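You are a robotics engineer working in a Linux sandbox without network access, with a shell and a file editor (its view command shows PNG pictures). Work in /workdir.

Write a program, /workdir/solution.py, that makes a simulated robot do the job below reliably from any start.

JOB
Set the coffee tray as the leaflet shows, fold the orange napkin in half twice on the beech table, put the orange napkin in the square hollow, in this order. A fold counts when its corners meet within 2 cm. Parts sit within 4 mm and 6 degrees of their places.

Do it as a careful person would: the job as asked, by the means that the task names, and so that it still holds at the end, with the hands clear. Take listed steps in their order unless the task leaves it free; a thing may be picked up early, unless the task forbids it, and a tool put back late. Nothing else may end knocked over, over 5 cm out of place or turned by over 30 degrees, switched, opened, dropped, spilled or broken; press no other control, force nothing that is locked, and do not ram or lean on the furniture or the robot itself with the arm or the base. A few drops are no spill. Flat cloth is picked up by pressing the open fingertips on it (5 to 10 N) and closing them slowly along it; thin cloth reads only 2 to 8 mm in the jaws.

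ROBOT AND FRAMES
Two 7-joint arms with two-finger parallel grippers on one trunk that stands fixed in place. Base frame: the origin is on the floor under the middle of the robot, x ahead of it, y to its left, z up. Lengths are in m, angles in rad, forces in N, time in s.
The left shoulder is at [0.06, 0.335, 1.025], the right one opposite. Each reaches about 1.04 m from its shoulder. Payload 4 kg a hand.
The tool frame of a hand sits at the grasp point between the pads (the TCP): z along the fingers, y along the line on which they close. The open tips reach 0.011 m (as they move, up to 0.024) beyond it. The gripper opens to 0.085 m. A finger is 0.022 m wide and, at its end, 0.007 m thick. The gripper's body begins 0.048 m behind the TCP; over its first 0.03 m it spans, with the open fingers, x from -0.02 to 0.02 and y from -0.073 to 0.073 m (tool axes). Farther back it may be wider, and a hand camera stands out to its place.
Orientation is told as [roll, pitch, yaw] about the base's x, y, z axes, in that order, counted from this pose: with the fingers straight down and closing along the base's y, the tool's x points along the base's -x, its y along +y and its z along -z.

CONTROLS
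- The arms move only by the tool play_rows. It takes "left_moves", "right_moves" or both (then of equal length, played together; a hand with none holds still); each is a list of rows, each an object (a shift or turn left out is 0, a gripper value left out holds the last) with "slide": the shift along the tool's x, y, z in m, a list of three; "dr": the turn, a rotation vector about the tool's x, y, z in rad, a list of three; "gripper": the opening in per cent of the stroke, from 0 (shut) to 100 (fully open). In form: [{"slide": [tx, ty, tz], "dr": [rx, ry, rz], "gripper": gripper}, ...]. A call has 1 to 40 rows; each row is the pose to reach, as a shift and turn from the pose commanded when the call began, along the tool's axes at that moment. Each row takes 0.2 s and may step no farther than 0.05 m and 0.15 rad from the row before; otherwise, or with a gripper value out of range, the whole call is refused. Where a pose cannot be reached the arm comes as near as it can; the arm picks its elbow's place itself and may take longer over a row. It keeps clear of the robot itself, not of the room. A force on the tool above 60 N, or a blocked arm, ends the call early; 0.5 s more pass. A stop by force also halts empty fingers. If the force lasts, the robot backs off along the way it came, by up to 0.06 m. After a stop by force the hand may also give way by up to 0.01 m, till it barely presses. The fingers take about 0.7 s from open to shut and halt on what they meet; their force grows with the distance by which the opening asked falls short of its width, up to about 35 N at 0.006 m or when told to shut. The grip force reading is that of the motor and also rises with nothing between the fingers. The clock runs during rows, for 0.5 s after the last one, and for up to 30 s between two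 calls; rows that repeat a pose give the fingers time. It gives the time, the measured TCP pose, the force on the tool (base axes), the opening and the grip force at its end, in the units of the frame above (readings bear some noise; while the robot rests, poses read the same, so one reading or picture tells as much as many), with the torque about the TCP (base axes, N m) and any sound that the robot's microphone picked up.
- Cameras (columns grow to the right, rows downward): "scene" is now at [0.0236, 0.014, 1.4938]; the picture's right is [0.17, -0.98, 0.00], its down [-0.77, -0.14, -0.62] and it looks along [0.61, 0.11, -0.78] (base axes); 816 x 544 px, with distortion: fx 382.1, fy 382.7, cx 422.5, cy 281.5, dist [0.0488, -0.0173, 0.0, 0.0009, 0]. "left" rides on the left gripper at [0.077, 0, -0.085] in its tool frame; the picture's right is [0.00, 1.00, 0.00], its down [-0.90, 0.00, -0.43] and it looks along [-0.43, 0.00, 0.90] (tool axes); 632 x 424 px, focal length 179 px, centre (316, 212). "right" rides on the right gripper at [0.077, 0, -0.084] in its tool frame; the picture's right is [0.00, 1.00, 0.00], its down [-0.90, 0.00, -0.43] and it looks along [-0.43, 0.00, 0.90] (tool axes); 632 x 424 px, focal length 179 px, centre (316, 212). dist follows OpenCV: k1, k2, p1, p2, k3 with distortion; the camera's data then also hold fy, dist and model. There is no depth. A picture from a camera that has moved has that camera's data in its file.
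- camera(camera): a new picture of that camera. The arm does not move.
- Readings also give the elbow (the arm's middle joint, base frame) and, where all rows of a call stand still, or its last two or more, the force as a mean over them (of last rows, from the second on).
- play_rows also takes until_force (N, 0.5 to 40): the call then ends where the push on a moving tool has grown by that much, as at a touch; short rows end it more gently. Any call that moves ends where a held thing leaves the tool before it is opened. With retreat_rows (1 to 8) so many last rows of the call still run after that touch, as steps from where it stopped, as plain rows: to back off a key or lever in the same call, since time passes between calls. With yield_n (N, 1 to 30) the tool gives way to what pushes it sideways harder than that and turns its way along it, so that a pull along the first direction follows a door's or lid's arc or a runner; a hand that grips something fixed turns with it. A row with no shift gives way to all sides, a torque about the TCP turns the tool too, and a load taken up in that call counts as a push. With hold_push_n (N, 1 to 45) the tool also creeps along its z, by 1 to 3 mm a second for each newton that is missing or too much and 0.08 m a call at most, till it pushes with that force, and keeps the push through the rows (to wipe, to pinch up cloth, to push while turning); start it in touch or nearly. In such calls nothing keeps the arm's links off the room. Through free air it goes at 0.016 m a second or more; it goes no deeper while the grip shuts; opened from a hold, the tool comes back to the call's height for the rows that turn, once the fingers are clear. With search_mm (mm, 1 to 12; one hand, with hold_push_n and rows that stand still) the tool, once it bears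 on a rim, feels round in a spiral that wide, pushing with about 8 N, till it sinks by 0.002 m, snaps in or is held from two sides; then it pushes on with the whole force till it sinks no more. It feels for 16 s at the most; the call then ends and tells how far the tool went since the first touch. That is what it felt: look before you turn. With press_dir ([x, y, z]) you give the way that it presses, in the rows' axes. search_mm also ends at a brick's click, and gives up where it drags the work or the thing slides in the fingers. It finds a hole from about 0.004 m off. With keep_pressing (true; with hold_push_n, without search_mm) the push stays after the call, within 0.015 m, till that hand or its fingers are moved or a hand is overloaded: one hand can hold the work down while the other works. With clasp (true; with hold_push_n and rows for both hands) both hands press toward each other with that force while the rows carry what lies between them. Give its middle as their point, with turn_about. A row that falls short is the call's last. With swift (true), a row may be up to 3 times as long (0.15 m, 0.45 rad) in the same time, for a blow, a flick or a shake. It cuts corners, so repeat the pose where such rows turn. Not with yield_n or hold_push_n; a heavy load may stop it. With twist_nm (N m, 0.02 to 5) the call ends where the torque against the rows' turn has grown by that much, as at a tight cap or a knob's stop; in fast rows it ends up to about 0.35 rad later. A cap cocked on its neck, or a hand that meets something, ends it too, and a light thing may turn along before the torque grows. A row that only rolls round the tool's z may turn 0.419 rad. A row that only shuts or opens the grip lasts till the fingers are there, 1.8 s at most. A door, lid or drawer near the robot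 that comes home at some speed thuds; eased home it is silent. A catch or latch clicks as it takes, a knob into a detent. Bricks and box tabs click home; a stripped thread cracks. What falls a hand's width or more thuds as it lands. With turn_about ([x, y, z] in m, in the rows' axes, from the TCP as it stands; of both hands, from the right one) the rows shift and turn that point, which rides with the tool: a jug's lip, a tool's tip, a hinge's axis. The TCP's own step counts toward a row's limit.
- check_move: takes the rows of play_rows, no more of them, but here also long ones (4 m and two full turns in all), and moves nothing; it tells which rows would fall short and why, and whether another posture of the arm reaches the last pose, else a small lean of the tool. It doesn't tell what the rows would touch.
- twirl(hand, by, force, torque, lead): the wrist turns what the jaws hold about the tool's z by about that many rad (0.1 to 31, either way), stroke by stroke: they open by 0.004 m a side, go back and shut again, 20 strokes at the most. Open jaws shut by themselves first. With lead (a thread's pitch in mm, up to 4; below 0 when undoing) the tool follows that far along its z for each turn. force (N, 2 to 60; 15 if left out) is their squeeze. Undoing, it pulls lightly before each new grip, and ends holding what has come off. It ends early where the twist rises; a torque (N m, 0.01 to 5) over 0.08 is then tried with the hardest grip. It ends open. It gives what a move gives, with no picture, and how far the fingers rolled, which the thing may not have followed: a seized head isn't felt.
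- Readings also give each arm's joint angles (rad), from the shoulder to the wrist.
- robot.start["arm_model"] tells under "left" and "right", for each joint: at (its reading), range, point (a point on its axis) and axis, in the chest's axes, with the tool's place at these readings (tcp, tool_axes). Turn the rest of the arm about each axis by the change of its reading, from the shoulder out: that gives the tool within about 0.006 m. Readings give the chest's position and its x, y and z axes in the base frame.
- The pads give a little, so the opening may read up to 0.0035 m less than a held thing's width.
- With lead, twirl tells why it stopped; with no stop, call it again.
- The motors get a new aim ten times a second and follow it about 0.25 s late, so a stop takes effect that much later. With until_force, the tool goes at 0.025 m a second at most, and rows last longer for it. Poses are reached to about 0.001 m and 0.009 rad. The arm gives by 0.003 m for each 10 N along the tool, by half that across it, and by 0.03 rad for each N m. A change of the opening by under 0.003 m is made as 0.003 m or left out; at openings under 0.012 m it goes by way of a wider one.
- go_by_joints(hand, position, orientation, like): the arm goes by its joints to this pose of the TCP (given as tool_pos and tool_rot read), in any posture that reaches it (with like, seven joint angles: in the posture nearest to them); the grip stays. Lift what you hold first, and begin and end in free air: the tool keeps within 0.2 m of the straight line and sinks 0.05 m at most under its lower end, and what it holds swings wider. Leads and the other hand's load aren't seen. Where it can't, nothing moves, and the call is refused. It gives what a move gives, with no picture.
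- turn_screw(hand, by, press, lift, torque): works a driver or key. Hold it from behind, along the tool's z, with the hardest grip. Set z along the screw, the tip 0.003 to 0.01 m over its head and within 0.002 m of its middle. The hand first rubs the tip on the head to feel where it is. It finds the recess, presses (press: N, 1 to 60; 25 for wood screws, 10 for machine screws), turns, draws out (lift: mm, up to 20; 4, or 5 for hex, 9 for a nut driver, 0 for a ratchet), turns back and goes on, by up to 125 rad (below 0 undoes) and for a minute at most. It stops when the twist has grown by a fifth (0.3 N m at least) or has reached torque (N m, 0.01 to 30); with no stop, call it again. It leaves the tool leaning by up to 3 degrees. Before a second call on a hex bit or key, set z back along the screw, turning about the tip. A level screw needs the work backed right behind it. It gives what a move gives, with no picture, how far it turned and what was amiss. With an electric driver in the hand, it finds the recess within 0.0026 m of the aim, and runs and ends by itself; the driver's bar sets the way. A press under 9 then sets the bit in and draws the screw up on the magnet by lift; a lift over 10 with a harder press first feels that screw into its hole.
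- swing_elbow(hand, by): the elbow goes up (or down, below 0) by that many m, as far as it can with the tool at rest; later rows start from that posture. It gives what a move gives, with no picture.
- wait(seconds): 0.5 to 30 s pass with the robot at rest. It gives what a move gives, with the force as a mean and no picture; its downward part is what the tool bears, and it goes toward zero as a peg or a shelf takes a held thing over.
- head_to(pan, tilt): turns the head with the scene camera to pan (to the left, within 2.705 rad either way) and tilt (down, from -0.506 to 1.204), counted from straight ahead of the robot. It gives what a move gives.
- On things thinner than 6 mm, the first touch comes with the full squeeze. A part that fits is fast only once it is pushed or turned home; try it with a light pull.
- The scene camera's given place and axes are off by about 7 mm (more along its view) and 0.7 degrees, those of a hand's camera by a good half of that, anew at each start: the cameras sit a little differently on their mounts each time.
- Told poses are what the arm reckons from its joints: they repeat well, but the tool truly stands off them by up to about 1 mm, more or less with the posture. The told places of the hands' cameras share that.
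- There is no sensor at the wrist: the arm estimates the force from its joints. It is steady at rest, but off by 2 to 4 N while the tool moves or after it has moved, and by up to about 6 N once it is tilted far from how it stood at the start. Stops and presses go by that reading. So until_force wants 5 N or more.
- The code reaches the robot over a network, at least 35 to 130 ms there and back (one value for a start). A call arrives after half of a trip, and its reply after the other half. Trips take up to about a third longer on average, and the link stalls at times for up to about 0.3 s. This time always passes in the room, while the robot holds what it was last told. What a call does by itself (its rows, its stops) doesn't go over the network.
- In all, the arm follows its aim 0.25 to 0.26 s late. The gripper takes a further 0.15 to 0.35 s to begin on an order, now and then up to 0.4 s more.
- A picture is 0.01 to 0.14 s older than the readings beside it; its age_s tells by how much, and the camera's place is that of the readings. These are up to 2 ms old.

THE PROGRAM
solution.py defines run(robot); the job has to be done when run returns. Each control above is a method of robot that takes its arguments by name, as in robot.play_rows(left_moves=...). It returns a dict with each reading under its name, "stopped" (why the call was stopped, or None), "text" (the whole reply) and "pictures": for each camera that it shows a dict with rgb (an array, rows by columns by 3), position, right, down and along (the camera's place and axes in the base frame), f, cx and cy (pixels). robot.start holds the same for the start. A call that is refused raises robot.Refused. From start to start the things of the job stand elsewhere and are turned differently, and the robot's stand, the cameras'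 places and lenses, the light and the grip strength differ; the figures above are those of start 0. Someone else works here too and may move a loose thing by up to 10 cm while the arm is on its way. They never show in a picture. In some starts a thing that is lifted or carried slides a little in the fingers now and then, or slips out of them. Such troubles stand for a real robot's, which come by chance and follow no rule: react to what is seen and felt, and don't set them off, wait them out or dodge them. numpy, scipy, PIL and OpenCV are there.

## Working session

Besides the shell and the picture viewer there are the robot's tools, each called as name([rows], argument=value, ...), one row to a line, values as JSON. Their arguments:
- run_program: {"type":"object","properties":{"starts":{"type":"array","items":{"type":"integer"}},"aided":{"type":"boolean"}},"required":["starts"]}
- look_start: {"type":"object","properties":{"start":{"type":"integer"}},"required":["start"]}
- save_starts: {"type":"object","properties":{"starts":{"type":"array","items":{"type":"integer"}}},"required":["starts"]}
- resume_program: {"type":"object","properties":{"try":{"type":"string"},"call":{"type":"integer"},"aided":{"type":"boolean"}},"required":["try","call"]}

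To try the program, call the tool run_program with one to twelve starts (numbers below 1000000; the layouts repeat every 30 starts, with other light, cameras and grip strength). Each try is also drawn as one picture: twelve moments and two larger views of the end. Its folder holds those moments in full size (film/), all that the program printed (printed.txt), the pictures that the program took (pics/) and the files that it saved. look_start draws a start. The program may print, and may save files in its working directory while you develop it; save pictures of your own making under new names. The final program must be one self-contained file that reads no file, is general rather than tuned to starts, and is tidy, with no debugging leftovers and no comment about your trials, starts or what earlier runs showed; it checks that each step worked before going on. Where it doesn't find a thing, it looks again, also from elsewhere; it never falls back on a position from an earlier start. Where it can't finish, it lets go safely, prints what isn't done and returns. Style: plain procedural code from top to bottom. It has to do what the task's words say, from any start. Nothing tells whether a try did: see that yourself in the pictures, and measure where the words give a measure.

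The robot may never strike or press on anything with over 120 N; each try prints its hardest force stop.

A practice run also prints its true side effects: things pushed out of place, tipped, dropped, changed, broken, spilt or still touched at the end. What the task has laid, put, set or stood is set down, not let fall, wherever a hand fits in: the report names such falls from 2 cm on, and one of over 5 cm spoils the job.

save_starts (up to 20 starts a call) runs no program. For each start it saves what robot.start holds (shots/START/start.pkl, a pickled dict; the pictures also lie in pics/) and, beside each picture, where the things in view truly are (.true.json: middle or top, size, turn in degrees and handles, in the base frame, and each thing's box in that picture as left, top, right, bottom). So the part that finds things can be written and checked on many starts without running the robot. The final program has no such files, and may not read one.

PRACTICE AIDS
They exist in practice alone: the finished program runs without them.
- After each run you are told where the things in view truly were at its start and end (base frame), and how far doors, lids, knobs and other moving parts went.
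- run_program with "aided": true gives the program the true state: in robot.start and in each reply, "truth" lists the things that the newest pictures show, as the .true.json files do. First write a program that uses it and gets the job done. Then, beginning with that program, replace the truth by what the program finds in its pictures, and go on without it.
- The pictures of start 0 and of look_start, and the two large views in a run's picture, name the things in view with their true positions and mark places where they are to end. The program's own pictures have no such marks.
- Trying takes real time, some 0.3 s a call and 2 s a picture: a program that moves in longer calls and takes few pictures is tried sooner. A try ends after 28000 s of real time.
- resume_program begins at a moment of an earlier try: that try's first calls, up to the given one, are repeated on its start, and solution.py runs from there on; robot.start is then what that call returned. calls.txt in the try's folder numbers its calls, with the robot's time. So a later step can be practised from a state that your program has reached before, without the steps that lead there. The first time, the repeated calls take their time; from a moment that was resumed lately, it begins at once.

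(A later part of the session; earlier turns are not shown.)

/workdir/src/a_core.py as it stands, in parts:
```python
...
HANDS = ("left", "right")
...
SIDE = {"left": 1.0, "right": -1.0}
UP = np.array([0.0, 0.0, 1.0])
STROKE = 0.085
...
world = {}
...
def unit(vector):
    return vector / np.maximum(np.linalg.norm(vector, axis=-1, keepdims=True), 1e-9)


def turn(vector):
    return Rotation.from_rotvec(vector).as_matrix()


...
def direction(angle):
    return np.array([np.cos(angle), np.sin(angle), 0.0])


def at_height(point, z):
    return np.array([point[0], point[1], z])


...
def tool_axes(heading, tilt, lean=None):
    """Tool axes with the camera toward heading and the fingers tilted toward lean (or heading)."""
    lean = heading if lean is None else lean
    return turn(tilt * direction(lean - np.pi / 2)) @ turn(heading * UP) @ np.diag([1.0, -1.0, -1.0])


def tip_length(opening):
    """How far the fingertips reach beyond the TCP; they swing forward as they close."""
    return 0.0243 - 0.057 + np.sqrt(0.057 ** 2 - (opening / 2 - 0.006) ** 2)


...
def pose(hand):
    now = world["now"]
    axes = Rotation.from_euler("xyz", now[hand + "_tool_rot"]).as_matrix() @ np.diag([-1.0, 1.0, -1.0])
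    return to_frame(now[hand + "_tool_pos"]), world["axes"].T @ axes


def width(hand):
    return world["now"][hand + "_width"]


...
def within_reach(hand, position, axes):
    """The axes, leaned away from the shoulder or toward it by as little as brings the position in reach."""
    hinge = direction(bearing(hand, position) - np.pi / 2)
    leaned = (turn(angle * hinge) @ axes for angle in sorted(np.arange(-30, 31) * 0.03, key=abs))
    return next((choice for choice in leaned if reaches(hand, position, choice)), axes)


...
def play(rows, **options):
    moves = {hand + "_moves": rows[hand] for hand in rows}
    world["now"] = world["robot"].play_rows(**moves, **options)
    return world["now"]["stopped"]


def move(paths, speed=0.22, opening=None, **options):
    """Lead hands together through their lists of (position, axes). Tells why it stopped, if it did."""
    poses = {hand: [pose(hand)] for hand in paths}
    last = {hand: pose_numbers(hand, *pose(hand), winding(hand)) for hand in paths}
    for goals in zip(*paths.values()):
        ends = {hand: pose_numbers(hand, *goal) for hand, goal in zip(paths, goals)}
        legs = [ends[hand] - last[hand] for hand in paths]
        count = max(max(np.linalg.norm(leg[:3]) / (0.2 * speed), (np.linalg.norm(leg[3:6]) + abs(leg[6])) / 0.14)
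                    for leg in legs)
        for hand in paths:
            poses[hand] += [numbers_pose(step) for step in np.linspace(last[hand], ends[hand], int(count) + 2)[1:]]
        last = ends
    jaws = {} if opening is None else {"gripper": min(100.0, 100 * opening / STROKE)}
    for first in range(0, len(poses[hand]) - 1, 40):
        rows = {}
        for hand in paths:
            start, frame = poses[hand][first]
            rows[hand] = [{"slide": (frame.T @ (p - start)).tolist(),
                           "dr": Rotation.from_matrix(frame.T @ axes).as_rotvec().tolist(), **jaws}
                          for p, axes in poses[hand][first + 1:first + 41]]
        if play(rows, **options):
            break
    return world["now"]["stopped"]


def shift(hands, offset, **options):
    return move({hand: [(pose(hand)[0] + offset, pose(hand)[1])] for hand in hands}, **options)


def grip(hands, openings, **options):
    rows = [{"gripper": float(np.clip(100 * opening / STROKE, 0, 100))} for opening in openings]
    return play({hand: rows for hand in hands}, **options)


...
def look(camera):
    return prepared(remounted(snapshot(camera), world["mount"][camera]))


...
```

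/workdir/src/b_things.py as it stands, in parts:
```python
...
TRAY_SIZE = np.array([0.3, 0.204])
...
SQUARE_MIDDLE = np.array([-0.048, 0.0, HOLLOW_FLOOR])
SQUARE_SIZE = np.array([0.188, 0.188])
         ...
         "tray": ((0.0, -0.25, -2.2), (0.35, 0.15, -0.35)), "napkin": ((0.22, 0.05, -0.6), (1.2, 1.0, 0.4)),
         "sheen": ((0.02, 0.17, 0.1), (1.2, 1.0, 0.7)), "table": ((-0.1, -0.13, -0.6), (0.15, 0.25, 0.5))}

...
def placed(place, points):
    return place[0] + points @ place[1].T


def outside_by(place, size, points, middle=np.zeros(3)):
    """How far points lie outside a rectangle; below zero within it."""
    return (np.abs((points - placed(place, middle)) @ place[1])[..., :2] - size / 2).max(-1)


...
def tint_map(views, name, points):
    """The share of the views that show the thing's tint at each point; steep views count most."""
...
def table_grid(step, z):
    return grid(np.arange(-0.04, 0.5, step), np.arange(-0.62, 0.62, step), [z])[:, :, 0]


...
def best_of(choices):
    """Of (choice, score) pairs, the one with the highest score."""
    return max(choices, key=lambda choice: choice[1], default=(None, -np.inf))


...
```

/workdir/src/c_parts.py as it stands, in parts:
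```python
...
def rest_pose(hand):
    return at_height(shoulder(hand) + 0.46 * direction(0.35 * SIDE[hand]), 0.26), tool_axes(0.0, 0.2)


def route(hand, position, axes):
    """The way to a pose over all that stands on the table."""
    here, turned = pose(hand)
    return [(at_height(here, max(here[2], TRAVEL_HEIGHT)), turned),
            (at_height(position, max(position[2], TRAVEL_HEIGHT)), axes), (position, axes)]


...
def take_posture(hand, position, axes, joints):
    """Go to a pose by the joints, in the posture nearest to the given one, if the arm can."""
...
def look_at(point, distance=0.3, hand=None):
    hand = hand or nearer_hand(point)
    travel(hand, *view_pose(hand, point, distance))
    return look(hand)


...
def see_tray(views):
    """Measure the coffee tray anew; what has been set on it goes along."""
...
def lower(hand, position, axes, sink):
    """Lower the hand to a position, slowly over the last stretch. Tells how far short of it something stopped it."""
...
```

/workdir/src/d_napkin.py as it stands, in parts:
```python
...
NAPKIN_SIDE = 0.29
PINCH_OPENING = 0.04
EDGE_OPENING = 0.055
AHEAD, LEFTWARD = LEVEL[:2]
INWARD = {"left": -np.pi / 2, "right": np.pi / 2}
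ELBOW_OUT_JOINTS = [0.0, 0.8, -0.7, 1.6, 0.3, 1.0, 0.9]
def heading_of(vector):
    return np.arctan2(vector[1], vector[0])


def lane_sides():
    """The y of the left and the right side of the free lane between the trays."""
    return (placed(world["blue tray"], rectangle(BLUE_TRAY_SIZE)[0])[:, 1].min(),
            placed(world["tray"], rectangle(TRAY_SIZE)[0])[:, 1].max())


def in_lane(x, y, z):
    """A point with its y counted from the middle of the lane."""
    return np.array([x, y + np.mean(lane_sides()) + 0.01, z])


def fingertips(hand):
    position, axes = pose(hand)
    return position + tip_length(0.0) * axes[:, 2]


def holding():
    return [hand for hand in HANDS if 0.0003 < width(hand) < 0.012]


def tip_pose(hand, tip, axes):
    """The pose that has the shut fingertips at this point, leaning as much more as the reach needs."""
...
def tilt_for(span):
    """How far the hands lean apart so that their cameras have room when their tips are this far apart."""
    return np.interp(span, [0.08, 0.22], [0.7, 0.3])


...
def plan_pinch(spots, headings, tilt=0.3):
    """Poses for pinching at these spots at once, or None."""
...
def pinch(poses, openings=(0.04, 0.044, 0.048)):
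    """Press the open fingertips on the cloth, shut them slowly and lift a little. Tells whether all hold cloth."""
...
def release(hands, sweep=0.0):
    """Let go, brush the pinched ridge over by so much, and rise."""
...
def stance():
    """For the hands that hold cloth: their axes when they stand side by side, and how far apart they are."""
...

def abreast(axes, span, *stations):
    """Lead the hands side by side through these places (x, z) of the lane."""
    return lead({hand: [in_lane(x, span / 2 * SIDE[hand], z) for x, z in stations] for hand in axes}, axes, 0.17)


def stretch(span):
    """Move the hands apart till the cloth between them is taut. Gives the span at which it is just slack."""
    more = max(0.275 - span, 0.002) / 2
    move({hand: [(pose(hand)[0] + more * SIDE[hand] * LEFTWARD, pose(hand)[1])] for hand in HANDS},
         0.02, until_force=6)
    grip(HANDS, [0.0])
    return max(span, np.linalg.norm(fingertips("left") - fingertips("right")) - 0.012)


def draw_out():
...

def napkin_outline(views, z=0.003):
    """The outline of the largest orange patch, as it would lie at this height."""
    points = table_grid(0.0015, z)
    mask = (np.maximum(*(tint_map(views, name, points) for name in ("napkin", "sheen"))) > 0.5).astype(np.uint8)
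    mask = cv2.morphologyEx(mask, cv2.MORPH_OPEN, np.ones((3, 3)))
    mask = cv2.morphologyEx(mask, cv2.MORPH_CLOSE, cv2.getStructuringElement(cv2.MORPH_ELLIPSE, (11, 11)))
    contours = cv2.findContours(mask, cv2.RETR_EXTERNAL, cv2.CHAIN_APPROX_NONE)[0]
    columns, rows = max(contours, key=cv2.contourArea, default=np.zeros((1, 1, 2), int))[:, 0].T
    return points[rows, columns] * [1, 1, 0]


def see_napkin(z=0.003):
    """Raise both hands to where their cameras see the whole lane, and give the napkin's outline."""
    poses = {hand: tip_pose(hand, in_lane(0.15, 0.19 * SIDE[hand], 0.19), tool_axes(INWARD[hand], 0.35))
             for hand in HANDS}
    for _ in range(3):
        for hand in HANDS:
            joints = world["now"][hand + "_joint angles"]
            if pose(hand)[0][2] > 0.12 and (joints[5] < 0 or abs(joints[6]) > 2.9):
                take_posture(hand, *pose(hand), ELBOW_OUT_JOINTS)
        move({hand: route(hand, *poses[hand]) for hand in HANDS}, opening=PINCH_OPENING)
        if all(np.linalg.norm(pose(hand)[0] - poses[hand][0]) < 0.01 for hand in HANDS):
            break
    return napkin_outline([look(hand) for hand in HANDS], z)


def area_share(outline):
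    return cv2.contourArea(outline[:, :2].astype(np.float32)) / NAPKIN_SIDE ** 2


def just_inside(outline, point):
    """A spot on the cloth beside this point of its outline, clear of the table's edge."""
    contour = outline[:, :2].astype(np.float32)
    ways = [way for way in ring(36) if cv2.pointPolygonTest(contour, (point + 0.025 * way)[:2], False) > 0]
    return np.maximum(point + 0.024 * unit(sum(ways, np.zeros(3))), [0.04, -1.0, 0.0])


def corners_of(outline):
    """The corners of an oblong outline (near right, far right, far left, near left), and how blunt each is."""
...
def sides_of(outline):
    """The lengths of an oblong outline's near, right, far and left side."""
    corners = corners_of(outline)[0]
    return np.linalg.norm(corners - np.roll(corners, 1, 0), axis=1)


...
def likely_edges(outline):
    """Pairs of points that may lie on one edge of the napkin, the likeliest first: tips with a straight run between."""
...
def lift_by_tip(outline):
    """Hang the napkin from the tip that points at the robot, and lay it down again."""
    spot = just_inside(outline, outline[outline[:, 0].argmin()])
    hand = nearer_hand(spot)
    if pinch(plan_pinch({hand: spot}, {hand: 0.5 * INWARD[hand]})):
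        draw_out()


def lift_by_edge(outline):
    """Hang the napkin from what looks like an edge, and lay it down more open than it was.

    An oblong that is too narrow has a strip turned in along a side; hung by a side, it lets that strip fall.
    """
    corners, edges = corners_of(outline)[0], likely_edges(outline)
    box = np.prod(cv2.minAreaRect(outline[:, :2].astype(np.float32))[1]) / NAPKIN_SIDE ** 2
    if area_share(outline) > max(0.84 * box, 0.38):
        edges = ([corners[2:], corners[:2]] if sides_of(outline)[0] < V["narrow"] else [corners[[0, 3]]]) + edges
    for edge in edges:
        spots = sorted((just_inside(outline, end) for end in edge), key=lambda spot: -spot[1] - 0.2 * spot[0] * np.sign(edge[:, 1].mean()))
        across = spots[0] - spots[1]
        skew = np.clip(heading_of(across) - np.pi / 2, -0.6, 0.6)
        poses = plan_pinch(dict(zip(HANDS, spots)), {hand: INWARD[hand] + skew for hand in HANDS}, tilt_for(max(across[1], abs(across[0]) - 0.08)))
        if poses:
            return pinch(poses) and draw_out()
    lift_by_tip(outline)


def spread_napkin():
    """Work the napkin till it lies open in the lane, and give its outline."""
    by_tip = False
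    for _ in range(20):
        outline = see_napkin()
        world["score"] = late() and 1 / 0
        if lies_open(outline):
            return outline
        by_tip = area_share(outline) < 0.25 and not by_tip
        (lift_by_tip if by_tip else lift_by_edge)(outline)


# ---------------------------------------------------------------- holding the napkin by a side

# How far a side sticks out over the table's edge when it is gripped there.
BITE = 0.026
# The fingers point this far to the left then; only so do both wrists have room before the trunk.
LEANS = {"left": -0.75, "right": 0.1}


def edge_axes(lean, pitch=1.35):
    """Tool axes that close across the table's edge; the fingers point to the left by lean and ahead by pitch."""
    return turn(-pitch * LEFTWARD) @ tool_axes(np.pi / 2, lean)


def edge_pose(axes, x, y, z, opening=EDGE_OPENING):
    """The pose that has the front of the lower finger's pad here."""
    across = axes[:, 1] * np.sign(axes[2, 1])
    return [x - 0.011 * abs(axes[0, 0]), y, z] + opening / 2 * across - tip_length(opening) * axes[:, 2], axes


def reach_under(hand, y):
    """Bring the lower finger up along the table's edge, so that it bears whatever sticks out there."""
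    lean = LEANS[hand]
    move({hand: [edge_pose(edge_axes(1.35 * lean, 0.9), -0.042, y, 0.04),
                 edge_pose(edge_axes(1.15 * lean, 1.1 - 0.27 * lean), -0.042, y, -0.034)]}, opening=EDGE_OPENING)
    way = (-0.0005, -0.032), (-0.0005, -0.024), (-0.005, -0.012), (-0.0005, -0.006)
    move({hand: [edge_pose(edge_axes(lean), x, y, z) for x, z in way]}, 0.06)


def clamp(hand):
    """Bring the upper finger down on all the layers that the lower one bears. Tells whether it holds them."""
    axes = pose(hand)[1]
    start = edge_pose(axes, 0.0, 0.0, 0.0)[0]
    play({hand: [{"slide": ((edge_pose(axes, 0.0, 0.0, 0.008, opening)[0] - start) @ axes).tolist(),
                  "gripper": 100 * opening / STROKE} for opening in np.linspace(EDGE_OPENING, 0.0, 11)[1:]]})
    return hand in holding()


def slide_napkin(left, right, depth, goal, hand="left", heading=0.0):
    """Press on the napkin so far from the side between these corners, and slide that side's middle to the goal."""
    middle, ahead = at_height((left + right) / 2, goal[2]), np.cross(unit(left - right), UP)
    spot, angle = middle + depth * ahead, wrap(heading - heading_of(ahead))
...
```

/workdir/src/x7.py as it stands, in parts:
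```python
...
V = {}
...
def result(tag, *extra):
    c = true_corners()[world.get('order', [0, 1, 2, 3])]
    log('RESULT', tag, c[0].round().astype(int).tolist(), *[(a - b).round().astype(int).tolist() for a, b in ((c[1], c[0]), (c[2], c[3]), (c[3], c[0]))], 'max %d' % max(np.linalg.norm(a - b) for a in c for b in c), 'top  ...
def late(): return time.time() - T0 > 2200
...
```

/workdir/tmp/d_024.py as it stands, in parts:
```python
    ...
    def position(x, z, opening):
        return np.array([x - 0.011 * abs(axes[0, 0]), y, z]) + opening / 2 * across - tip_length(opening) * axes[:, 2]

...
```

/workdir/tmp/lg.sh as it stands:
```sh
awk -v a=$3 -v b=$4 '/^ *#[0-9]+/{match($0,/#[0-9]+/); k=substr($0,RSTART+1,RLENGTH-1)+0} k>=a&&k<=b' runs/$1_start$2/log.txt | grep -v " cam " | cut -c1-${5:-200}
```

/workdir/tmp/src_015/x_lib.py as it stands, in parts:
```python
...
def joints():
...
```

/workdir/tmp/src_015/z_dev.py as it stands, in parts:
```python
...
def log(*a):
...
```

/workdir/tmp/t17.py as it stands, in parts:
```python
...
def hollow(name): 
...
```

```bash
cd /workdir && cat src/x9.py; cat tmp/joblib.py; cat tmp/fake.py; cat tmp/fe3.py; sh tmp/lg.sh 036 5 85 112 220
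```

```text
TRACE = 'lift_by_tip lift_by_edge pinch stretch draw_out near_corners turn_over fold_once fold_again put_napkin'.split()
V = {}
def true_corners(): return np.array([to_frame(c) for c in TRUTH['orange napkin']['own_corners']]) * 1000
def result(tag, *extra):
    c = true_corners()[world.get('order', [0, 1, 2, 3])]
    t = ' '.join(map(str, ('RESULT', tag, c[0].round().astype(int).tolist(), *[(a - b).round().astype(int).tolist() for a, b in ((c[1], c[0]), (c[2], c[3]), (c[3], c[0]))], 'max %d' % max(np.linalg.norm(a - b) for a in c for b in c), 'top %d' % (1000 * TRUTH['orange napkin']['top_z'] - 740), 'w%.1f/%.1f' % (1000 * width('left'), 1000 * width('right')), *extra)))
    log(t); print(t, file=open('/workdir/tmp/jobs.out', 'a'))
def run(robot):
    jobs = open('/workdir/tmp/jobs.txt').read().strip().split('\n')
    open('/workdir/tmp/jobs.txt', 'w').write('\n'.join(jobs[1:]))
    name, call, code = jobs[0].split(' ', 2)
    print('==', os.getcwd()[14:], jobs[0], file=open('/workdir/tmp/jobs.out', 'a'))
    ws = []
    with open(f'/workdir/runs/{name}/worlds.pkl', 'rb') as fh:
        while True:
            try: ws.append(pickle.load(fh))
            except EOFError: break
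    world.clear(); world.update(([w for w in ws if w[0] <= int(call) + 1] or ws[:1])[-1][2]); world.update(robot=robot, now=robot.start)
    exec(open('/workdir/tmp/joblib.py').read(), globals())
    exec(code, globals())
def say(*a): print(*a, file=open('/workdir/tmp/jobs.out', 'a'))
def corners_now(tag):
    c = true_corners()
    say(tag.ljust(8), '#%d' % len(REC), c[world['order']].round().astype(int).tolist(), 'max %d' % max(np.linalg.norm(a - b) for a in c for b in c), 'w%.1f/%.1f' % (1000 * width('left'), 1000 * width('right')), 'top %d' % (1000 * TRUTH['orange napkin']['top_z'] - 740))
V.update(gap=0.02, sweep=0.055, skew=1, over=0.02, pitch=0.6, push=5)
def both(): return napkin_outline([look(h) for h in HANDS])
def in_hollow(): return napkin_outline([look_at(placed(world['tray'], SQUARE_MIDDLE), 0.25)], 0.013)
def rest():
    abreast(*stance(), (0.17, 0.18), (-0.06, 0.18), (-0.06, 0.05), (0.12, 0.04), (0.16, 0.008)); corners_now('laid')
    lay_over_edge(both()); corners_now('edge')
    ok = fold_again(both()); outline = see_folded(); corners_now('fold2')
    if ok: after(outline)
def after(outline):
    slide_folded(outline, 0.045); outline = see_folded(); corners_now('slid')
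    stroke_corners(outline, 0.0); outline = see_folded(); corners_now('stroked')
    slide_folded(outline, -corners_of(outline)[0][[0, 3], 0].mean() - 0.024); outline = see_folded(); corners_now('back')
    ok = put_napkin(outline); outline = in_hollow(); corners_now('put')
    stroke_corners(outline, HOLLOW_FLOOR); in_hollow(); corners_now('end')
# dry run of the cloth code on a stand-in robot that replays pictures of an earlier try
exec(open('/workdir/tmp/strip.py').read().split("if __name__")[0])
run=load_run(sys.argv[1]); G=groups(run)
V=dict(gap=0.02, sweep=0.055, skew=1, over=0.02, pitch=0.6, push=5)
def log(*a): print(*a)
class Fake:
    def play_rows(s,**kw):
        now=dict(world['now'])
        for h in HANDS:
            if h+'_moves' not in kw: continue
            rows=kw[h+'_moves']; assert 1<=len(rows)<=40; last=(np.zeros(3),np.eye(3))
            for r in rows:
                cur=np.array(r.get('slide',[0,0,0.])),turn(r.get('dr',[0,0,0.])); assert np.linalg.norm(cur[0]-last[0])<=0.05 and Rotation.from_matrix(last[1].T@cur[1]).magnitude()<=0.15; last=cur
                if 'gripper' in r: assert 0<=r['gripper']<=100; now[h+'_width']=max(0.0025,r['gripper']*STROKE/100)
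            A=Rotation.from_euler('xyz',now[h+'_tool_rot']).as_matrix()@np.diag([-1.,1,-1])
            now[h+'_tool_pos']=np.array(now[h+'_tool_pos'])+A@last[0]; now[h+'_tool_rot']=Rotation.from_matrix(A@last[1]@np.diag([-1.,1,-1])).as_euler('xyz')
        now['stopped']=None; world['now']=now
        if VERB: print('   ',*[f"{h[0]} {(fingertips(h)*1e3).round().astype(int)} h{heading_of(pose(h)[1][:,0]):.1f} z{pose(h)[1][:2,2].round(2)} {'' if reaches(h,*pose(h)) else 'FAR'}" for h in HANDS if h+'_moves' in kw])
        return now
def at(k):
    g=min(G,key=lambda g:abs(g[0]-k)); restore(run,max(g[-1],40)); W=[view_at(run,j) for j in g]; world['now']=run[0][g[-1]-1][2]; world['robot']=Fake(); world['heap']=np.zeros((0,3))
    globals()['look']=lambda h:W[0]
    return napkin_outline(W)
VERB=0
exec(sys.argv[2])
import sys,glob,re,ast,numpy as np
f=lambda a:str(np.array(a).round().astype(int).tolist()).replace(' ','')
for d in sorted(glob.glob(f'/workdir/runs/{sys.argv[1]}_start*'),key=lambda d:int(d.split('start')[-1])):
    L=[l.strip() for l in open(d+'/log.txt')]; C=None; on=False
    for i,l in enumerate(L):
        if l.startswith('TRUE napkin'): C=np.array(ast.literal_eval(l[12:l.index(']]')+2]))
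        if l.startswith('> fold_in_half'): q=l.split('>, ')[1][0]
        if l.startswith('> put_napkin'): q='p'
        if l.startswith('> take_side'): o=np.argsort(C[:,0]); H=sorted(o[:2],key=lambda j:-C[j,1]); T=sorted(o[2:],key=lambda j:-C[j,1]); C0=C.copy()
        if l.startswith('> clamp (right') and q in sys.argv[2]: print(d.split('_')[-1],q,f(C0[H]),'->',f(C[H]),'far moved',f((C-C0)[T][:,:2]))
 > lies_open (<(723, 3)>) 
 < lies_open  True ([0.289, 0.2605, 0.2901, 0.2611], [0.0033, 0.0024, 0.0021, 0.0028], 0.8957) 
 RESULT spread [[300, 154, 8], [55, 171, 1], [42, -120, 2], [288, -137, 4]]
 > fold_in_half (<(723, 3)>, 0, 0.0090) 
  > slide_napkin ([0.0582, 0.169, 0.0], [0.0445, -0.1196, 0.0], 0.0700, [0.018, -0.0094, 0.0]) 
   #86 t146/497  L14 [120.4, 21.1, 59.4] R(h-0.03 t0.01) F[0, 0, 0] w85.1 
   #87 t147/500  L3 [121.0, 21.0, 19.3] R(h-0.03 t0.00) F[-1, 0, 1] w85.1 
   #88 t150/511  L12 [88.9, -9.9, 12.4] R(h0.02 t0.00) F[0, 1, 4] w85.5 MISS7 
      TRUE napkin [[272, -152, 4], [272, 141, 8], [29, 148, 1], [27, -141, 1]] 0.87 top 0.014 {}
   #89 t152/514  L3 [87.3, -9.4, 59.6] R(h0.02 t0.01) F[-1, 0, 0] w85.1 
  < slide_napkin  None  
  #90 t156/519  L17 [150.7, 199.2, 216.1] R(h-1.58 t0.35) F[0, -2, 2] w40.3 R17 [150.2, -198.2, 216.1] R(h1.57 t0.35) F[-1, 0, 0] w40.0 
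  RESULT slid [272, 141, 8] [-243, 7, -7] [-245, 11, -3] [1, -293, -4] max 386 top 14 [288, 262, 293, 259]
  > take_side ([0.031, 0.1467, 0.0], [0.0267, -0.1408, 0.0], 0.0090) 
   #95 t160/526 go_by_joints 
   > reach_under (right, -0.1318) 
    #96 t163/530  R10 [-48.1, -134.5, 0.3] R(h1.67 t1.08) F[-1, 2, -1] w55.1 
    #97 t165/533  R7 [-14.5, -133.7, 25.4] R(h1.67 t1.34) F[-1, 0, -2] w55.1 
   < reach_under  None  
   > slide_napkin ([0.031, 0.1467, 0.0], [0.0267, -0.1408, 0.0], 0.0700, [-0.026, 0.0029, 0.0]) 
    #98 t168/538  L14 [98.6, 1.8, 59.4] R(h-0.00 t0.00) F[-1, 0, 1] w85.1 
    #99 t170/540  L3 [98.5, 1.6, 19.5] R(h-0.01 t0.01) F[-1, -1, 0] w85.1 
    #100 t173/551  L13 [45.4, 1.8, 12.1] R(h0.00 t0.00) F[1, 1, 6] w85.1 MISS8 
       TRUE napkin [[230, -156, 4], [236, 136, 8], [-8, 149, -2], [-14, -143, 1]] 0.88 top 0.014 {}
    #101 t174/554  L3 [43.7, 3.0, 59.5] R(h0.00 t0.00) F[0, -1, 2] w85.1 
       TRUE napkin [[227, -156, 4], [234, 136, 8], [-10, 149, -3], [-17, -143, 0]] 0.88 top 0.014 {}
   < slide_napkin  None  
   > clamp (right) 
    #102 t177/564  R10 [-23.8, -134.3, 7.3] R(h1.66 t1.35) F[-1, 2, 0] w1.5 
       TRUE napkin [[227, -156, 4], [234, 136, 8], [-10, 149, -3], [-19, -142, 6]] 0.88 top 0.014 {}
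   < clamp  True  
   > reach_under (left, 0.1247) 
    #103 t181/581  L21 [-54.9, 139.3, -3.9] R(h0.73 t1.40) F[-2, 1, 2] w55.1 
    #104 t184/589  L8 [-16.2, 137.8, 24.2] R(h0.83 t1.40) F[-2, 0, 0] w55.1 
   < reach_under  None  
   > clamp (left) 
    #105 t186/598  L10 [-25.5, 140.8, 6.2] R(h0.83 t1.41) F[-1, 1, 3] w1.5 
       TRUE napkin [[227, -156, 4], [234, 137, 8], [-11, 149, 3], [-19, -142, 6]] 0.88 top 0.014 {}
   < clamp  True  
  < take_side  {left:[0.0156, -0.0222, 0.0], right:[0.0234, 0.0087, 0.0]}  
  #106 t195/636  L35 [209.3, 129.4, 138.0] R(h1.48 t0.76) F[0, -2, 2] w1.5 R35 [207.8, -146.2, 131.3] R(h1.58 t0.14) F[-1, 1, 0] w1.5 
     TRUE napkin [[-1, -165, -19], [-5, 130, -26], [211, 138, 123], [208, -153, 126]] 0.76 top 0.126 {}
  RESULT trail [  9. -13.] 0.066 297
  #111 t198/653  L1 [233.5, 129.4, 141.1] R(h1.48 t0.75) F[0, -1, 3] w1.5 R1 [232.5, -147.6, 132.9] R(h1.58 t0.14) F[-1, 2, 0] w1.5 
     TRUE napkin [[19, -166, 1], [9, 129, 1], [235, 138, 126], [233, -155, 127]] 0.78 top 0.127 {}
```

```bash
cd /workdir && cp src/d_napkin.py tmp/d_036.py && cp src/a_core.py tmp/a_036.py && python3 - <<'E'
import re
p='/workdir/src/a_core.py'; s=open(p).read()
s=s.replace('''def move(paths, speed''','''def hindered():
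    """The hands that couldn't follow their last rows to the end."""
    text = world["now"]["text"]
    return [hand for hand in HANDS if f"{hand} hand out of reach" in text or f"({hand} hand)" in text]


def move(paths, speed''')
s=s.replace('''        if play(rows, **options):
            break''','''        if play(rows, **options) or hindered():
            break''')
open(p,'w').write(s)

p='/workdir/src/b_things.py'; s=open(p).read()
s=s.replace('''"sheen": ((0.02, 0.17, 0.1), (1.2, 1.0, 0.7)), "table"''','''"sheen": ((0.02, 0.17, 0.1), (1.2, 1.0, 0.7)), "glare": ((0.13, -0.15, -0.03), (1.2, 1.0, 0.7)),
         "table"''')
open(p,'w').write(s)

p='/workdir/src/d_napkin.py'; s=open(p).read()
def sub(name,new):
    global s
    m=re.search(r'^def %s\(.*?(?=^def |^# -----|\Z)'%name,s,re.S|re.M); assert m,name
    s=s[:m.start()]+(new.strip('\n')+'\n\n\n' if new.strip() else '')+s[m.end():]
sub('lead','''
def untwist(hand):
    """Give an arm whose wrist has flipped or wound itself up a fresh posture."""
    joints, (position, axes) = world["now"][hand + "_joint angles"], pose(hand)
    if position[2] > 0.075 and (joints[5] < 0 or abs(joints[4]) > 2.9 or abs(joints[6]) > 2.9):
        take_posture(hand, at_height(position, max(position[2], 0.2)), axes, ELBOW_OUT_JOINTS)


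def lead(ways, axes, speed):
    """Lead the fingertips through their lists of points. Tells whether they got there and still hold cloth."""
    move({hand: [tip_pose(hand, tip, turned) for tip, turned in zip(ways[hand], axes[hand])] for hand in ways}, speed)
    return not hindered() and all(hand in holding() for hand in ways)
''')
sub('abreast','''
def abreast(axes, span, *stations):
    """Lead the hands side by side through these places (x, z) of the lane."""
    return lead({hand: [in_lane(x, 0.01 + span / 2 * SIDE[hand], z) for x, z in stations] for hand in axes},
                {hand: [axes[hand]] * len(stations) for hand in axes}, 0.17)
''')
s=s.replace("y + np.mean(lane_sides()) + 0.01, z","y + np.mean(lane_sides()), z")
sub('stretch','''
def stretch(span):
    """Move the hands apart till the cloth between them is taut. Gives the span at which it is just slack."""
    more = max(0.275 - span, 0.002) / 2
    move({hand: [(pose(hand)[0] + more * SIDE[hand] * LEFTWARD, pose(hand)[1])] for hand in HANDS},
         0.02, until_force=6)
    grip(HANDS, [0.0])
    return np.linalg.norm(fingertips("left") - fingertips("right")) - 0.012
''')
sub('draw_out','''
def comb(axes, span):
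    """Let the napkin hang, draw it over the table's edge till it all lies on top, and bring it down."""
    if not abreast(axes, span - 0.015, (0.1, 0.2), (0.05, 0.32)):
        return False
    if len(axes) == 2:
        span = stretch(span - 0.015)
        axes = {hand: tool_axes(INWARD[hand], tilt_for(span)) for hand in HANDS}
    top, x = np.hypot(NAPKIN_SIDE, NAPKIN_SIDE - span) + 0.02, 0.2
    held = len(holding()) == len(axes) and abreast(axes, span, (0.04, top), (-0.07, top), (-0.07, 0.12))
    while held and x < 0.45:
        held = abreast(axes, span, (min(x, 0.31), 0.12 + max(x - 0.31, 0.0)))
        front = napkin_outline([look(holding()[0])])[:, 0].min() if held else 0.0
        if front > 0.025:
            break
        x += 0.06 if front < 0.005 else 0.04 - front
    return held and abreast(axes, span, (min(x + 0.05, 0.32), 0.008))


def draw_out():
    """Lay the held napkin out in the lane; go on with one hand if the other loses it or can't follow."""
    for _ in range(3):
        if hindered() and len(holding()) == 2:
            grip(hindered()[:1], [PINCH_OPENING])
        axes, span = stance()
        if not axes:
            break
        shift([hand for hand in HANDS if pose(hand)[0][2] < 0.12] or axes, 0.08 * UP)
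        if len(axes) == 1:
            for hand in HANDS:
                untwist(hand)
                if hand not in axes:
                    move({hand: route(hand, *rest_pose(hand))}, opening=PINCH_OPENING)
        if comb(axes, span):
            return release(axes, 0.05 * (len(axes) == 2))
    for hand in holding():
        lead({hand: [in_lane(0.2, 0.0, 0.25), in_lane(0.2, 0.0, 0.02)]}, {hand: [pose(hand)[1]] * 2}, 0.17)
    release(HANDS)
''')
sub('napkin_outline','''
def napkin_outline(views, z=0.003):
    """The outline of the largest orange patch, as it would lie at this height; the copper things are left out."""
    points = table_grid(0.0015, z)
    mask = np.max([tint_map(views, name, points) for name in ("napkin", "sheen", "glare")], 0) > 0.5
    on_tray = (points - world["tray"][0]) @ world["tray"][1]
    mask &= (on_tray[..., 0] < 0.06) | (on_tray[..., 1] > TRAY_SIZE[1] / 2)
    mask = cv2.morphologyEx(mask.astype(np.uint8), cv2.MORPH_OPEN, np.ones((3, 3)))
    mask = cv2.morphologyEx(mask, cv2.MORPH_CLOSE, cv2.getStructuringElement(cv2.MORPH_ELLIPSE, (11, 11)))
    contours = cv2.findContours(mask, cv2.RETR_EXTERNAL, cv2.CHAIN_APPROX_NONE)[0]
    columns, rows = max(contours, key=cv2.contourArea, default=np.zeros((1, 1, 2), int))[:, 0].T
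    return points[rows, columns] * [1, 1, 0]
''')
sub('see_napkin','''
def see_napkin():
    """Raise both hands to where their cameras see the whole lane, and give the napkin's outline."""
    poses = {hand: tip_pose(hand, in_lane(0.15, 0.19 * SIDE[hand], 0.19), tool_axes(INWARD[hand], 0.35))
             for hand in HANDS}
    for _ in range(3):
        for hand in HANDS:
            untwist(hand)
        move({hand: route(hand, *poses[hand]) for hand in HANDS}, opening=PINCH_OPENING)
        if not hindered():
            break
    return napkin_outline([look(hand) for hand in HANDS])


def find_napkin():
    """The napkin's outline, looked for in the lane and then all over the table; None if it is nowhere."""
    outline = see_napkin()
    for x, y in ((0.15, 0.35), (0.35, 0.2), (0.35, 0.45)):
        if area_share(outline) < 0.05:
            outline = napkin_outline([look_at(np.array([x, y * SIDE[hand], 0.0]), 0.35, hand) for hand in HANDS])
    return outline if area_share(outline) >= 0.05 else None
''')
sub('lies_open','''
def extent_of(outline):
    """The length and the width of the smallest rectangle round the outline."""
    return np.sort(cv2.minAreaRect(outline[:, :2].astype(np.float32))[1])[::-1]


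def best_side(outline, choices):
    """Of these quarter turns, the one that brings the best side of an oblong outline to the front, if any is fit."""
    sides, blunt = sides_of(outline), corners_of(outline)[1]
    world["score"] = sides, blunt, area_share(outline)
    if area_share(outline) < max(0.8 * extent_of(outline).prod() / NAPKIN_SIDE ** 2, 0.38):
        return None
    return best_of((quarters, sides[-quarters] + 0.05 * is_whole(sides[-quarters]) - 0.025 * abs(quarters))
                   for quarters in choices
                   if 0.14 < sides[-quarters] < 0.32 and np.roll(blunt, quarters)[[0, 3]].max() < 0.009)[0]


def is_whole(length):
    return -0.008 < length - NAPKIN_SIDE < 0.016
''')
sub('lift_by_edge','''
def lift_by_edge(outline):
    """Hang the napkin from what looks like an edge, and lay it down more open than it was."""
    for edge in likely_edges(outline):
        spots = sorted((just_inside(outline, end) for end in edge),
                       key=lambda spot: -spot[1] - 0.2 * spot[0] * np.sign(edge[:, 1].mean()))
        across = spots[0] - spots[1]
        skew = np.clip(heading_of(across) - np.pi / 2, -0.6, 0.6)
        poses = plan_pinch(dict(zip(HANDS, spots)), {hand: INWARD[hand] + skew for hand in HANDS},
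                           tilt_for(max(across[1], abs(across[0]) - 0.08)))
        if poses:
            return pinch(poses) and draw_out()
    lift_by_tip(outline)
''')
sub('spread_napkin','')
s=s[:s.index('# ---------------------------------------------------------------- holding the napkin by a side')]+'''# ---------------------------------------------------------------- holding the napkin by a side

# How far a side sticks out over the table's edge when it is gripped there, after no, one and two folds.
BITES = [0.017, 0.022, 0.026]
# The fingers point this far to the left then; only so do both wrists have room before the trunk.
LEANS = {"left": -0.75, "right": 0.1}
INSETS = {"left": 0.022, "right": 0.012}
EDGE_JOINTS = {"left": [-1.3, 1.2, -0.6, 2.0, -0.8, 0.7, 0.6], "right": [1.4, 1.0, 0.2, 1.7, 1.3, 0.6, -1.0]}


def edge_axes(lean, pitch=1.35):
    """Tool axes that close across the table's edge; the fingers point to the left by lean and ahead by pitch."""
    return turn(-pitch * LEFTWARD) @ tool_axes(np.pi / 2, lean)


def edge_pose(axes, x, y, z, opening=EDGE_OPENING):
    """The pose that has the front of the lower finger's pad here."""
    across = axes[:, 1] * np.sign(axes[2, 1])
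    return [x - 0.011 * abs(axes[0, 0]), y, z] + opening / 2 * across - tip_length(opening) * axes[:, 2], axes


def reach_under(hand, y):
    """Bring the lower finger up along the table's edge, so that it bears whatever sticks out there."""
    lean = LEANS[hand]
    above = edge_pose(edge_axes(1.35 * lean, 0.9), -0.042, y, 0.12)
    take_posture(hand, *above, EDGE_JOINTS[hand])
    move({hand: [above, edge_pose(above[1], -0.042, y, 0.04),
                 edge_pose(edge_axes(1.15 * lean, 1.1 - 0.27 * lean), -0.042, y, -0.034)]}, opening=EDGE_OPENING)
    if not hindered():
        way = (-0.0005, -0.032), (-0.0005, -0.024), (-0.005, -0.012), (-0.0005, -0.006)
        move({hand: [edge_pose(edge_axes(lean), x, y, z) for x, z in way]}, 0.06)
    return not hindered()


def clamp(hand):
    """Bring the upper finger down on all the layers that the lower one bears. Tells whether it holds them."""
    axes = pose(hand)[1]
    start = edge_pose(axes, 0.0, 0.0, 0.0)[0]
    play({hand: [{"slide": ((edge_pose(axes, 0.0, 0.0, 0.008, opening)[0] - start) @ axes).tolist(),
                  "gripper": 100 * opening / STROKE} for opening in np.linspace(EDGE_OPENING, 0.0, 11)[1:]]})
    return hand in holding()


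def slide_napkin(left, right, depth, goal, hands=("left",)):
    """Press on the napkin so far from the side between these corners, and slide that side's middle to the goal."""
    ahead = np.cross(unit(left - right), UP)
    pivot, angle = (left + right) / 2 + depth * ahead, -heading_of(ahead)
    by, opening = goal + depth * AHEAD - pivot, STROKE if len(hands) == 1 else 0.02
    arms = {hand: 0.1 * (len(hands) - 1) * SIDE[hand] * direction((np.pi - angle) / 2) for hand in hands}
    poses = {}
    for hand in hands:
        axes = within_reach(hand, pivot + arms[hand] + [0.04 * abs(angle), 0.0, 0.06], tool_axes(-angle / 2, 0.0))
        height = 0.006 + (opening / 2 + 0.007) * abs(axes[2, 1]) + 0.011 * abs(axes[2, 0])
        poses[hand] = pivot + arms[hand] + height * UP - tip_length(opening) * axes[:, 2], axes
    move({hand: [(position + 0.04 * UP, axes)] for hand, (position, axes) in poses.items()}, opening=opening)
    move({hand: [poses[hand]] for hand in hands}, 0.08)
    shares = np.r_[np.zeros(5), np.linspace(0, 1, min(int(np.linalg.norm(by) / 0.008 + abs(angle) / 0.05) + 2, 34)), 1]
    rows = {hand: [] for hand in hands}
    for hand, share in itertools.product(hands, shares):
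        offset = min(share * (1 + abs(angle)), 1.0) * by + 0.016 * abs(angle) * np.sin(np.pi * share) * AHEAD
        offset += turn(share * angle * UP) @ arms[hand] - arms[hand]
        rows[hand].append({"slide": (offset @ poses[hand][1]).tolist(), "dr": (share * angle * poses[hand][1][2]).tolist()})
    play(rows, hold_push_n=V["press"])
    shift(hands, 0.08 * UP, speed=0.12)


def bring_to_edge(outline, quarters):
    """Turn the napkin to the left by so many quarters and slide it up to the table's edge. Gives its near corners."""
    goal = in_lane(0.015, 0.0, 0.0)
    for tries in range(3 + abs(quarters)):
        step = np.sign(quarters) * (tries < abs(quarters))
        right, _, _, left = np.roll(corners_of(outline)[0], step, 0)
        if not step and abs(left[0] - right[0]) < 0.01 and (np.abs((left + right) / 2 - goal) < [0.018, 0.025, 1]).all():
            break
        depth = np.cross(outline - right, unit(left - right))[:, 2].max()
        wide = min(depth, np.linalg.norm(left - right)) > (0.19 if step else 0.24) and V["two"]
        slide_napkin(left, right, depth / 2 if step else 0.07, goal, HANDS if wide else HANDS[:1])
        outline = see_napkin()
        world["score"] = result("slid", sides_of(outline), corners_of(outline)[0][[3, 0], :2])
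    return corners_of(outline)[0][[3, 0]]


def take_side(left, right, bite):
    """Slide the near side over the table's edge and grip all layers at both its corners.

    Gives, for each hand, the way from its corner to its fingertips; or None if a hand holds nothing.
    """
    middle, half = np.array([-bite, (left[1] + right[1]) / 2, 0.0]), np.linalg.norm(left - right) / 2
    if reach_under("right", middle[1] - half + INSETS["right"]):
        slide_napkin(left, right, V["depth"], middle)
        if clamp("right") and reach_under("left", middle[1] + half - INSETS["left"]) and clamp("left"):
            return {hand: at_height(fingertips(hand) - middle - half * SIDE[hand] * LEFTWARD, 0.0) for hand in HANDS}
    for hand in HANDS:
        if pose(hand)[0][0] < 0.0:
            let_slide([hand])


def carry_side(ways, pitches, speed=0.17):
    """Lead the hands that hold a side through their points, each with its pitch. Tells whether all went well."""
    return lead(ways, {hand: [edge_axes(LEANS[hand], pitch) for pitch in pitches] for hand in HANDS}, speed)


def let_slide(hands):
    """Open a little, draw the fingers back from under the side that they held, and rise."""
    shift(hands, 0.003 * UP, speed=0.01, opening=0.014)
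    move({hand: [(pose(hand)[0] - 0.015 * AHEAD - length * pose(hand)[1][:, 2], pose(hand)[1]) for length in (0.02, 0.045)]
          for hand in hands}, 0.1, opening=0.014)
    move({hand: [tip_pose(hand, fingertips(hand) + [0.04, 0.07 * SIDE[hand], 0.12], edge_axes(LEANS[hand] / 2, 0.2))]
          for hand in hands})


# ---------------------------------------------------------------- folding the napkin and putting it away

def trailing_side(outline):
    """The middle of the outline's near side, the way along it to the left, and its length, even if a corner is curled."""
    near = outline[outline[:, 0] < outline[:, 0].min() + 0.06]
    left, right = near[:, 1].max(), near[:, 1].min()
    front = near[np.abs(near[:, 1] - (left + right) / 2) < (left - right) / 2 - 0.02]
    slope, x = np.polyfit(front[:, 1] - (left + right) / 2, front[:, 0], 1) if len(front) > 20 else (0.0, near[:, 0].min())
    along = unit(np.array([np.clip(slope, -0.15, 0.15), 1.0, 0.0]))
    middle = np.array([x, (left + right) / 2, 0.0])
    ends = (near - middle)[(near - middle) @ np.cross(along, UP) < 0.012] @ along
    return middle + (ends.max(initial=0.0) + ends.min(initial=0.0)) / 2 * along, along, np.ptp(np.r_[ends, 0.0])


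def hang_by_side(grips, span, apex):
    """Let the napkin hang from the held side and draw its lower half over the table's edge onto the top.

    Gives its trailing side, or None if the hands didn't get it there.
    """
    bite = np.mean([grips[hand][0] for hand in HANDS])
    spread = {hand: np.array([0.0, span / 2 * SIDE[hand] + grips[hand][1], bite - grips[hand][0]]) for hand in HANDS}
    stations = [(0.04, 0.06, 0.9), (0.09, 0.19, 0.45), (0.04, 0.32, 0.2), (-0.07, 0.32, 0.15), (-0.07, apex, 0.15)]
    for end in (0.22, 0.245, 0.27):
        stations.append((end, apex, 0.1))
        if not carry_side({hand: [in_lane(x, 0.0, z) + spread[hand] for x, z, _ in stations] for hand in HANDS},
                          [pitch for _, _, pitch in stations]):
            return None
        middle, along, length = trailing_side(napkin_outline([look(hand) for hand in HANDS]))
        world["score"] = log("RESULT trail", (1000 * middle[:2]).round(), round(along[0], 3), round(1000 * length), "of", round(1000 * span), "behind", round(1000 * (end - middle[0])), "w", *[round(1000 * width(hand), 1) for hand in HANDS])
        if middle[0] - abs(along[0]) * span / 2 > 0.006:
            break
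        stations = []
    return middle, along, length


def fold_over(goals, apex):
    """Lay the held side down on the trailing one, along a way on which the upper half doesn't drag the lower."""
    way = [(0.105, apex, 0.25), (0.057 - V["ahead"], 0.085, 0.45), (0.027 - V["ahead"], 0.055, 0.6), (0.012 - V["ahead"], 0.035, 0.7), (0.004, 0.014, 0.8)]
    held = carry_side({hand: [goals[hand] + [x, 0.0, z] for x, z, _ in way] for hand in HANDS},
                      [pitch for _, _, pitch in way], 0.1)
    world["score"] = look("right"), look("left")
    let_slide(HANDS)
    return held


def fold_in_half(outline, quarters, folds):
    """Hang the napkin from a side. Fold it if it hangs fully open, else lay it out again. Tells whether it is folded."""
    left, right = bring_to_edge(outline, quarters)
    grips = take_side(left, right, BITES[folds])
    if not grips:
        return False
    span, apex = np.linalg.norm(left - right), NAPKIN_SIDE / 2 - BITES[folds]
    if is_whole(span):
        span = max(span, NAPKIN_SIDE)
    trailing = hang_by_side(grips, span, apex)
    if trailing is None:
        draw_out()
        return False
    middle, along, length = trailing
    if (folds or is_whole(span)) and abs(length - span) < 0.014 and fingertips("right")[0] - middle[0] > 0.178:
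        return fold_over({hand: middle + span / 2 * SIDE[hand] * along + grips[hand] for hand in HANDS}, apex)
    carry_side({hand: [at_height(fingertips(hand) + 0.07 * AHEAD, 0.04)] for hand in HANDS}, [0.1])
    release(HANDS, 0.02)
    return False


def is_neat(outline, folds):
    """Whether the outline has the size of the napkin after so many folds, with no layer standing out."""
    excess = extent_of(outline) - [NAPKIN_SIDE / folds, NAPKIN_SIDE / 2]
    world["score"] = result("fold%d" % folds, sides_of(outline), excess)
    return -0.012 < excess.min() and excess.max() < 0.02


def put_napkin(outline):
    """Take the folded napkin by its near side and lay it in the square hollow, far side first."""
    see_tray([look_at(world["tray"][0], 0.3, "right")])
    left, right = bring_to_edge(see_napkin(), 0)
    grips = take_side(left, right, BITES[2])
    if not grips:
        return False
    half = np.linalg.norm(left - right) / 2
    rise = np.array([(0.045, 0.0, 0.06), (0.07, 0.0, 0.1), (0.11, 0.0, 0.16)])
    way = np.array([(-0.024, 0.0, 0.16), (0.061, 0.0, 0.145), (0.061, 0.0, 0.13), (0.036, 0.0, 0.105), (-0.072, 0.0, 0.013)])
    ways = {hand: placed(world["tray"], SQUARE_MIDDLE + way + grips[hand] + half * SIDE[hand] * LEFTWARD) for hand in HANDS}
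    if not (carry_side({hand: fingertips(hand) + rise for hand in HANDS}, [0.9, 0.7, 0.7], 0.12)
            and carry_side(ways, [0.7] * len(way), 0.12)) and fingertips("right")[2] > 0.05:
        draw_out()
        return False
    let_slide(HANDS)
    return lies_in_hollow()


def lies_in_hollow():
    """Whether the napkin lies neatly folded within the square hollow."""
    middle = placed(world["tray"], SQUARE_MIDDLE)
    view = look_at(middle, 0.24, "right")
    see_tray([view])
    outline = napkin_outline([view], middle[2] + 0.006)
    world["score"] = log("RESULT put, outside", round(1000 * outside_by(world["tray"], SQUARE_SIZE, outline, SQUARE_MIDDLE).max()))
    return is_neat(outline, 2) and outside_by(world["tray"], SQUARE_SIZE, outline, SQUARE_MIDDLE).max() < 0.004


def fold_and_put_napkin():
    """Open the napkin, fold it twice and put it away; begin anew if a fold is off. Gives the number of steps done."""
    folds, idle, largest, by_tip = 0, 0, 0.0, False
    for _ in range(24):
        outline = find_napkin()
        world["score"] = late() and 1 / 0
        if outline is None:
            return 0
        idle, largest = (idle + 1) * (area_share(outline) < largest + 0.04), max(largest, area_share(outline))
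        if folds and is_neat(outline, folds):
            if folds == 1:
                folds += fold_in_half(outline, int(sides_of(outline)[0] > 0.75 * NAPKIN_SIDE), 1)
            elif put_napkin(outline):
                return 3
            continue
        # A flap on the face that the table's edge doesn't rub stays shut till the napkin is turned round.
        quarters = None if folds or idle > 3 else best_side(outline, [2] if idle == 2 else [0, 1, -1])
        if quarters is None:
            folds, largest, by_tip = 0, 0.0, area_share(outline) < 0.3 and not by_tip
            (lift_by_tip if by_tip else lift_by_edge)(outline)
        else:
            folds = int(fold_in_half(outline, quarters, 0))
    return folds
'''
open(p,'w').write(s)
E
sed -n '/^def best_of/,/^def /p' src/b_things.py; sed -n '/^def settle_part/,/^def /p' src/b_things.py
```

```text
def best_of(choices):
    """Of (choice, score) pairs, the one with the highest score."""
    return max(choices, key=lambda choice: choice[1], default=(None, -np.inf))


def find_tray(views, name):
def settle_part(views, name, place, freedom=SLIDE, hidden=-1.0):
    """The place near this one where the part's outline fits best, and how sure that is."""
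    def outline(eye):
        return part_outline(name, eye, hidden)

    place, _ = best_shift(views[0], outline, place, 0.008, 0.001)
    place, share = fit_outline(views, outline, place, freedom, (3, 2, 1.5)[-1 - len(views):])
    return place, share * min(1.0, 2.5 * blob_score(views, name, placed(place, part_middle(name))[None])[0])


def likely_spots(views, name, count):
```

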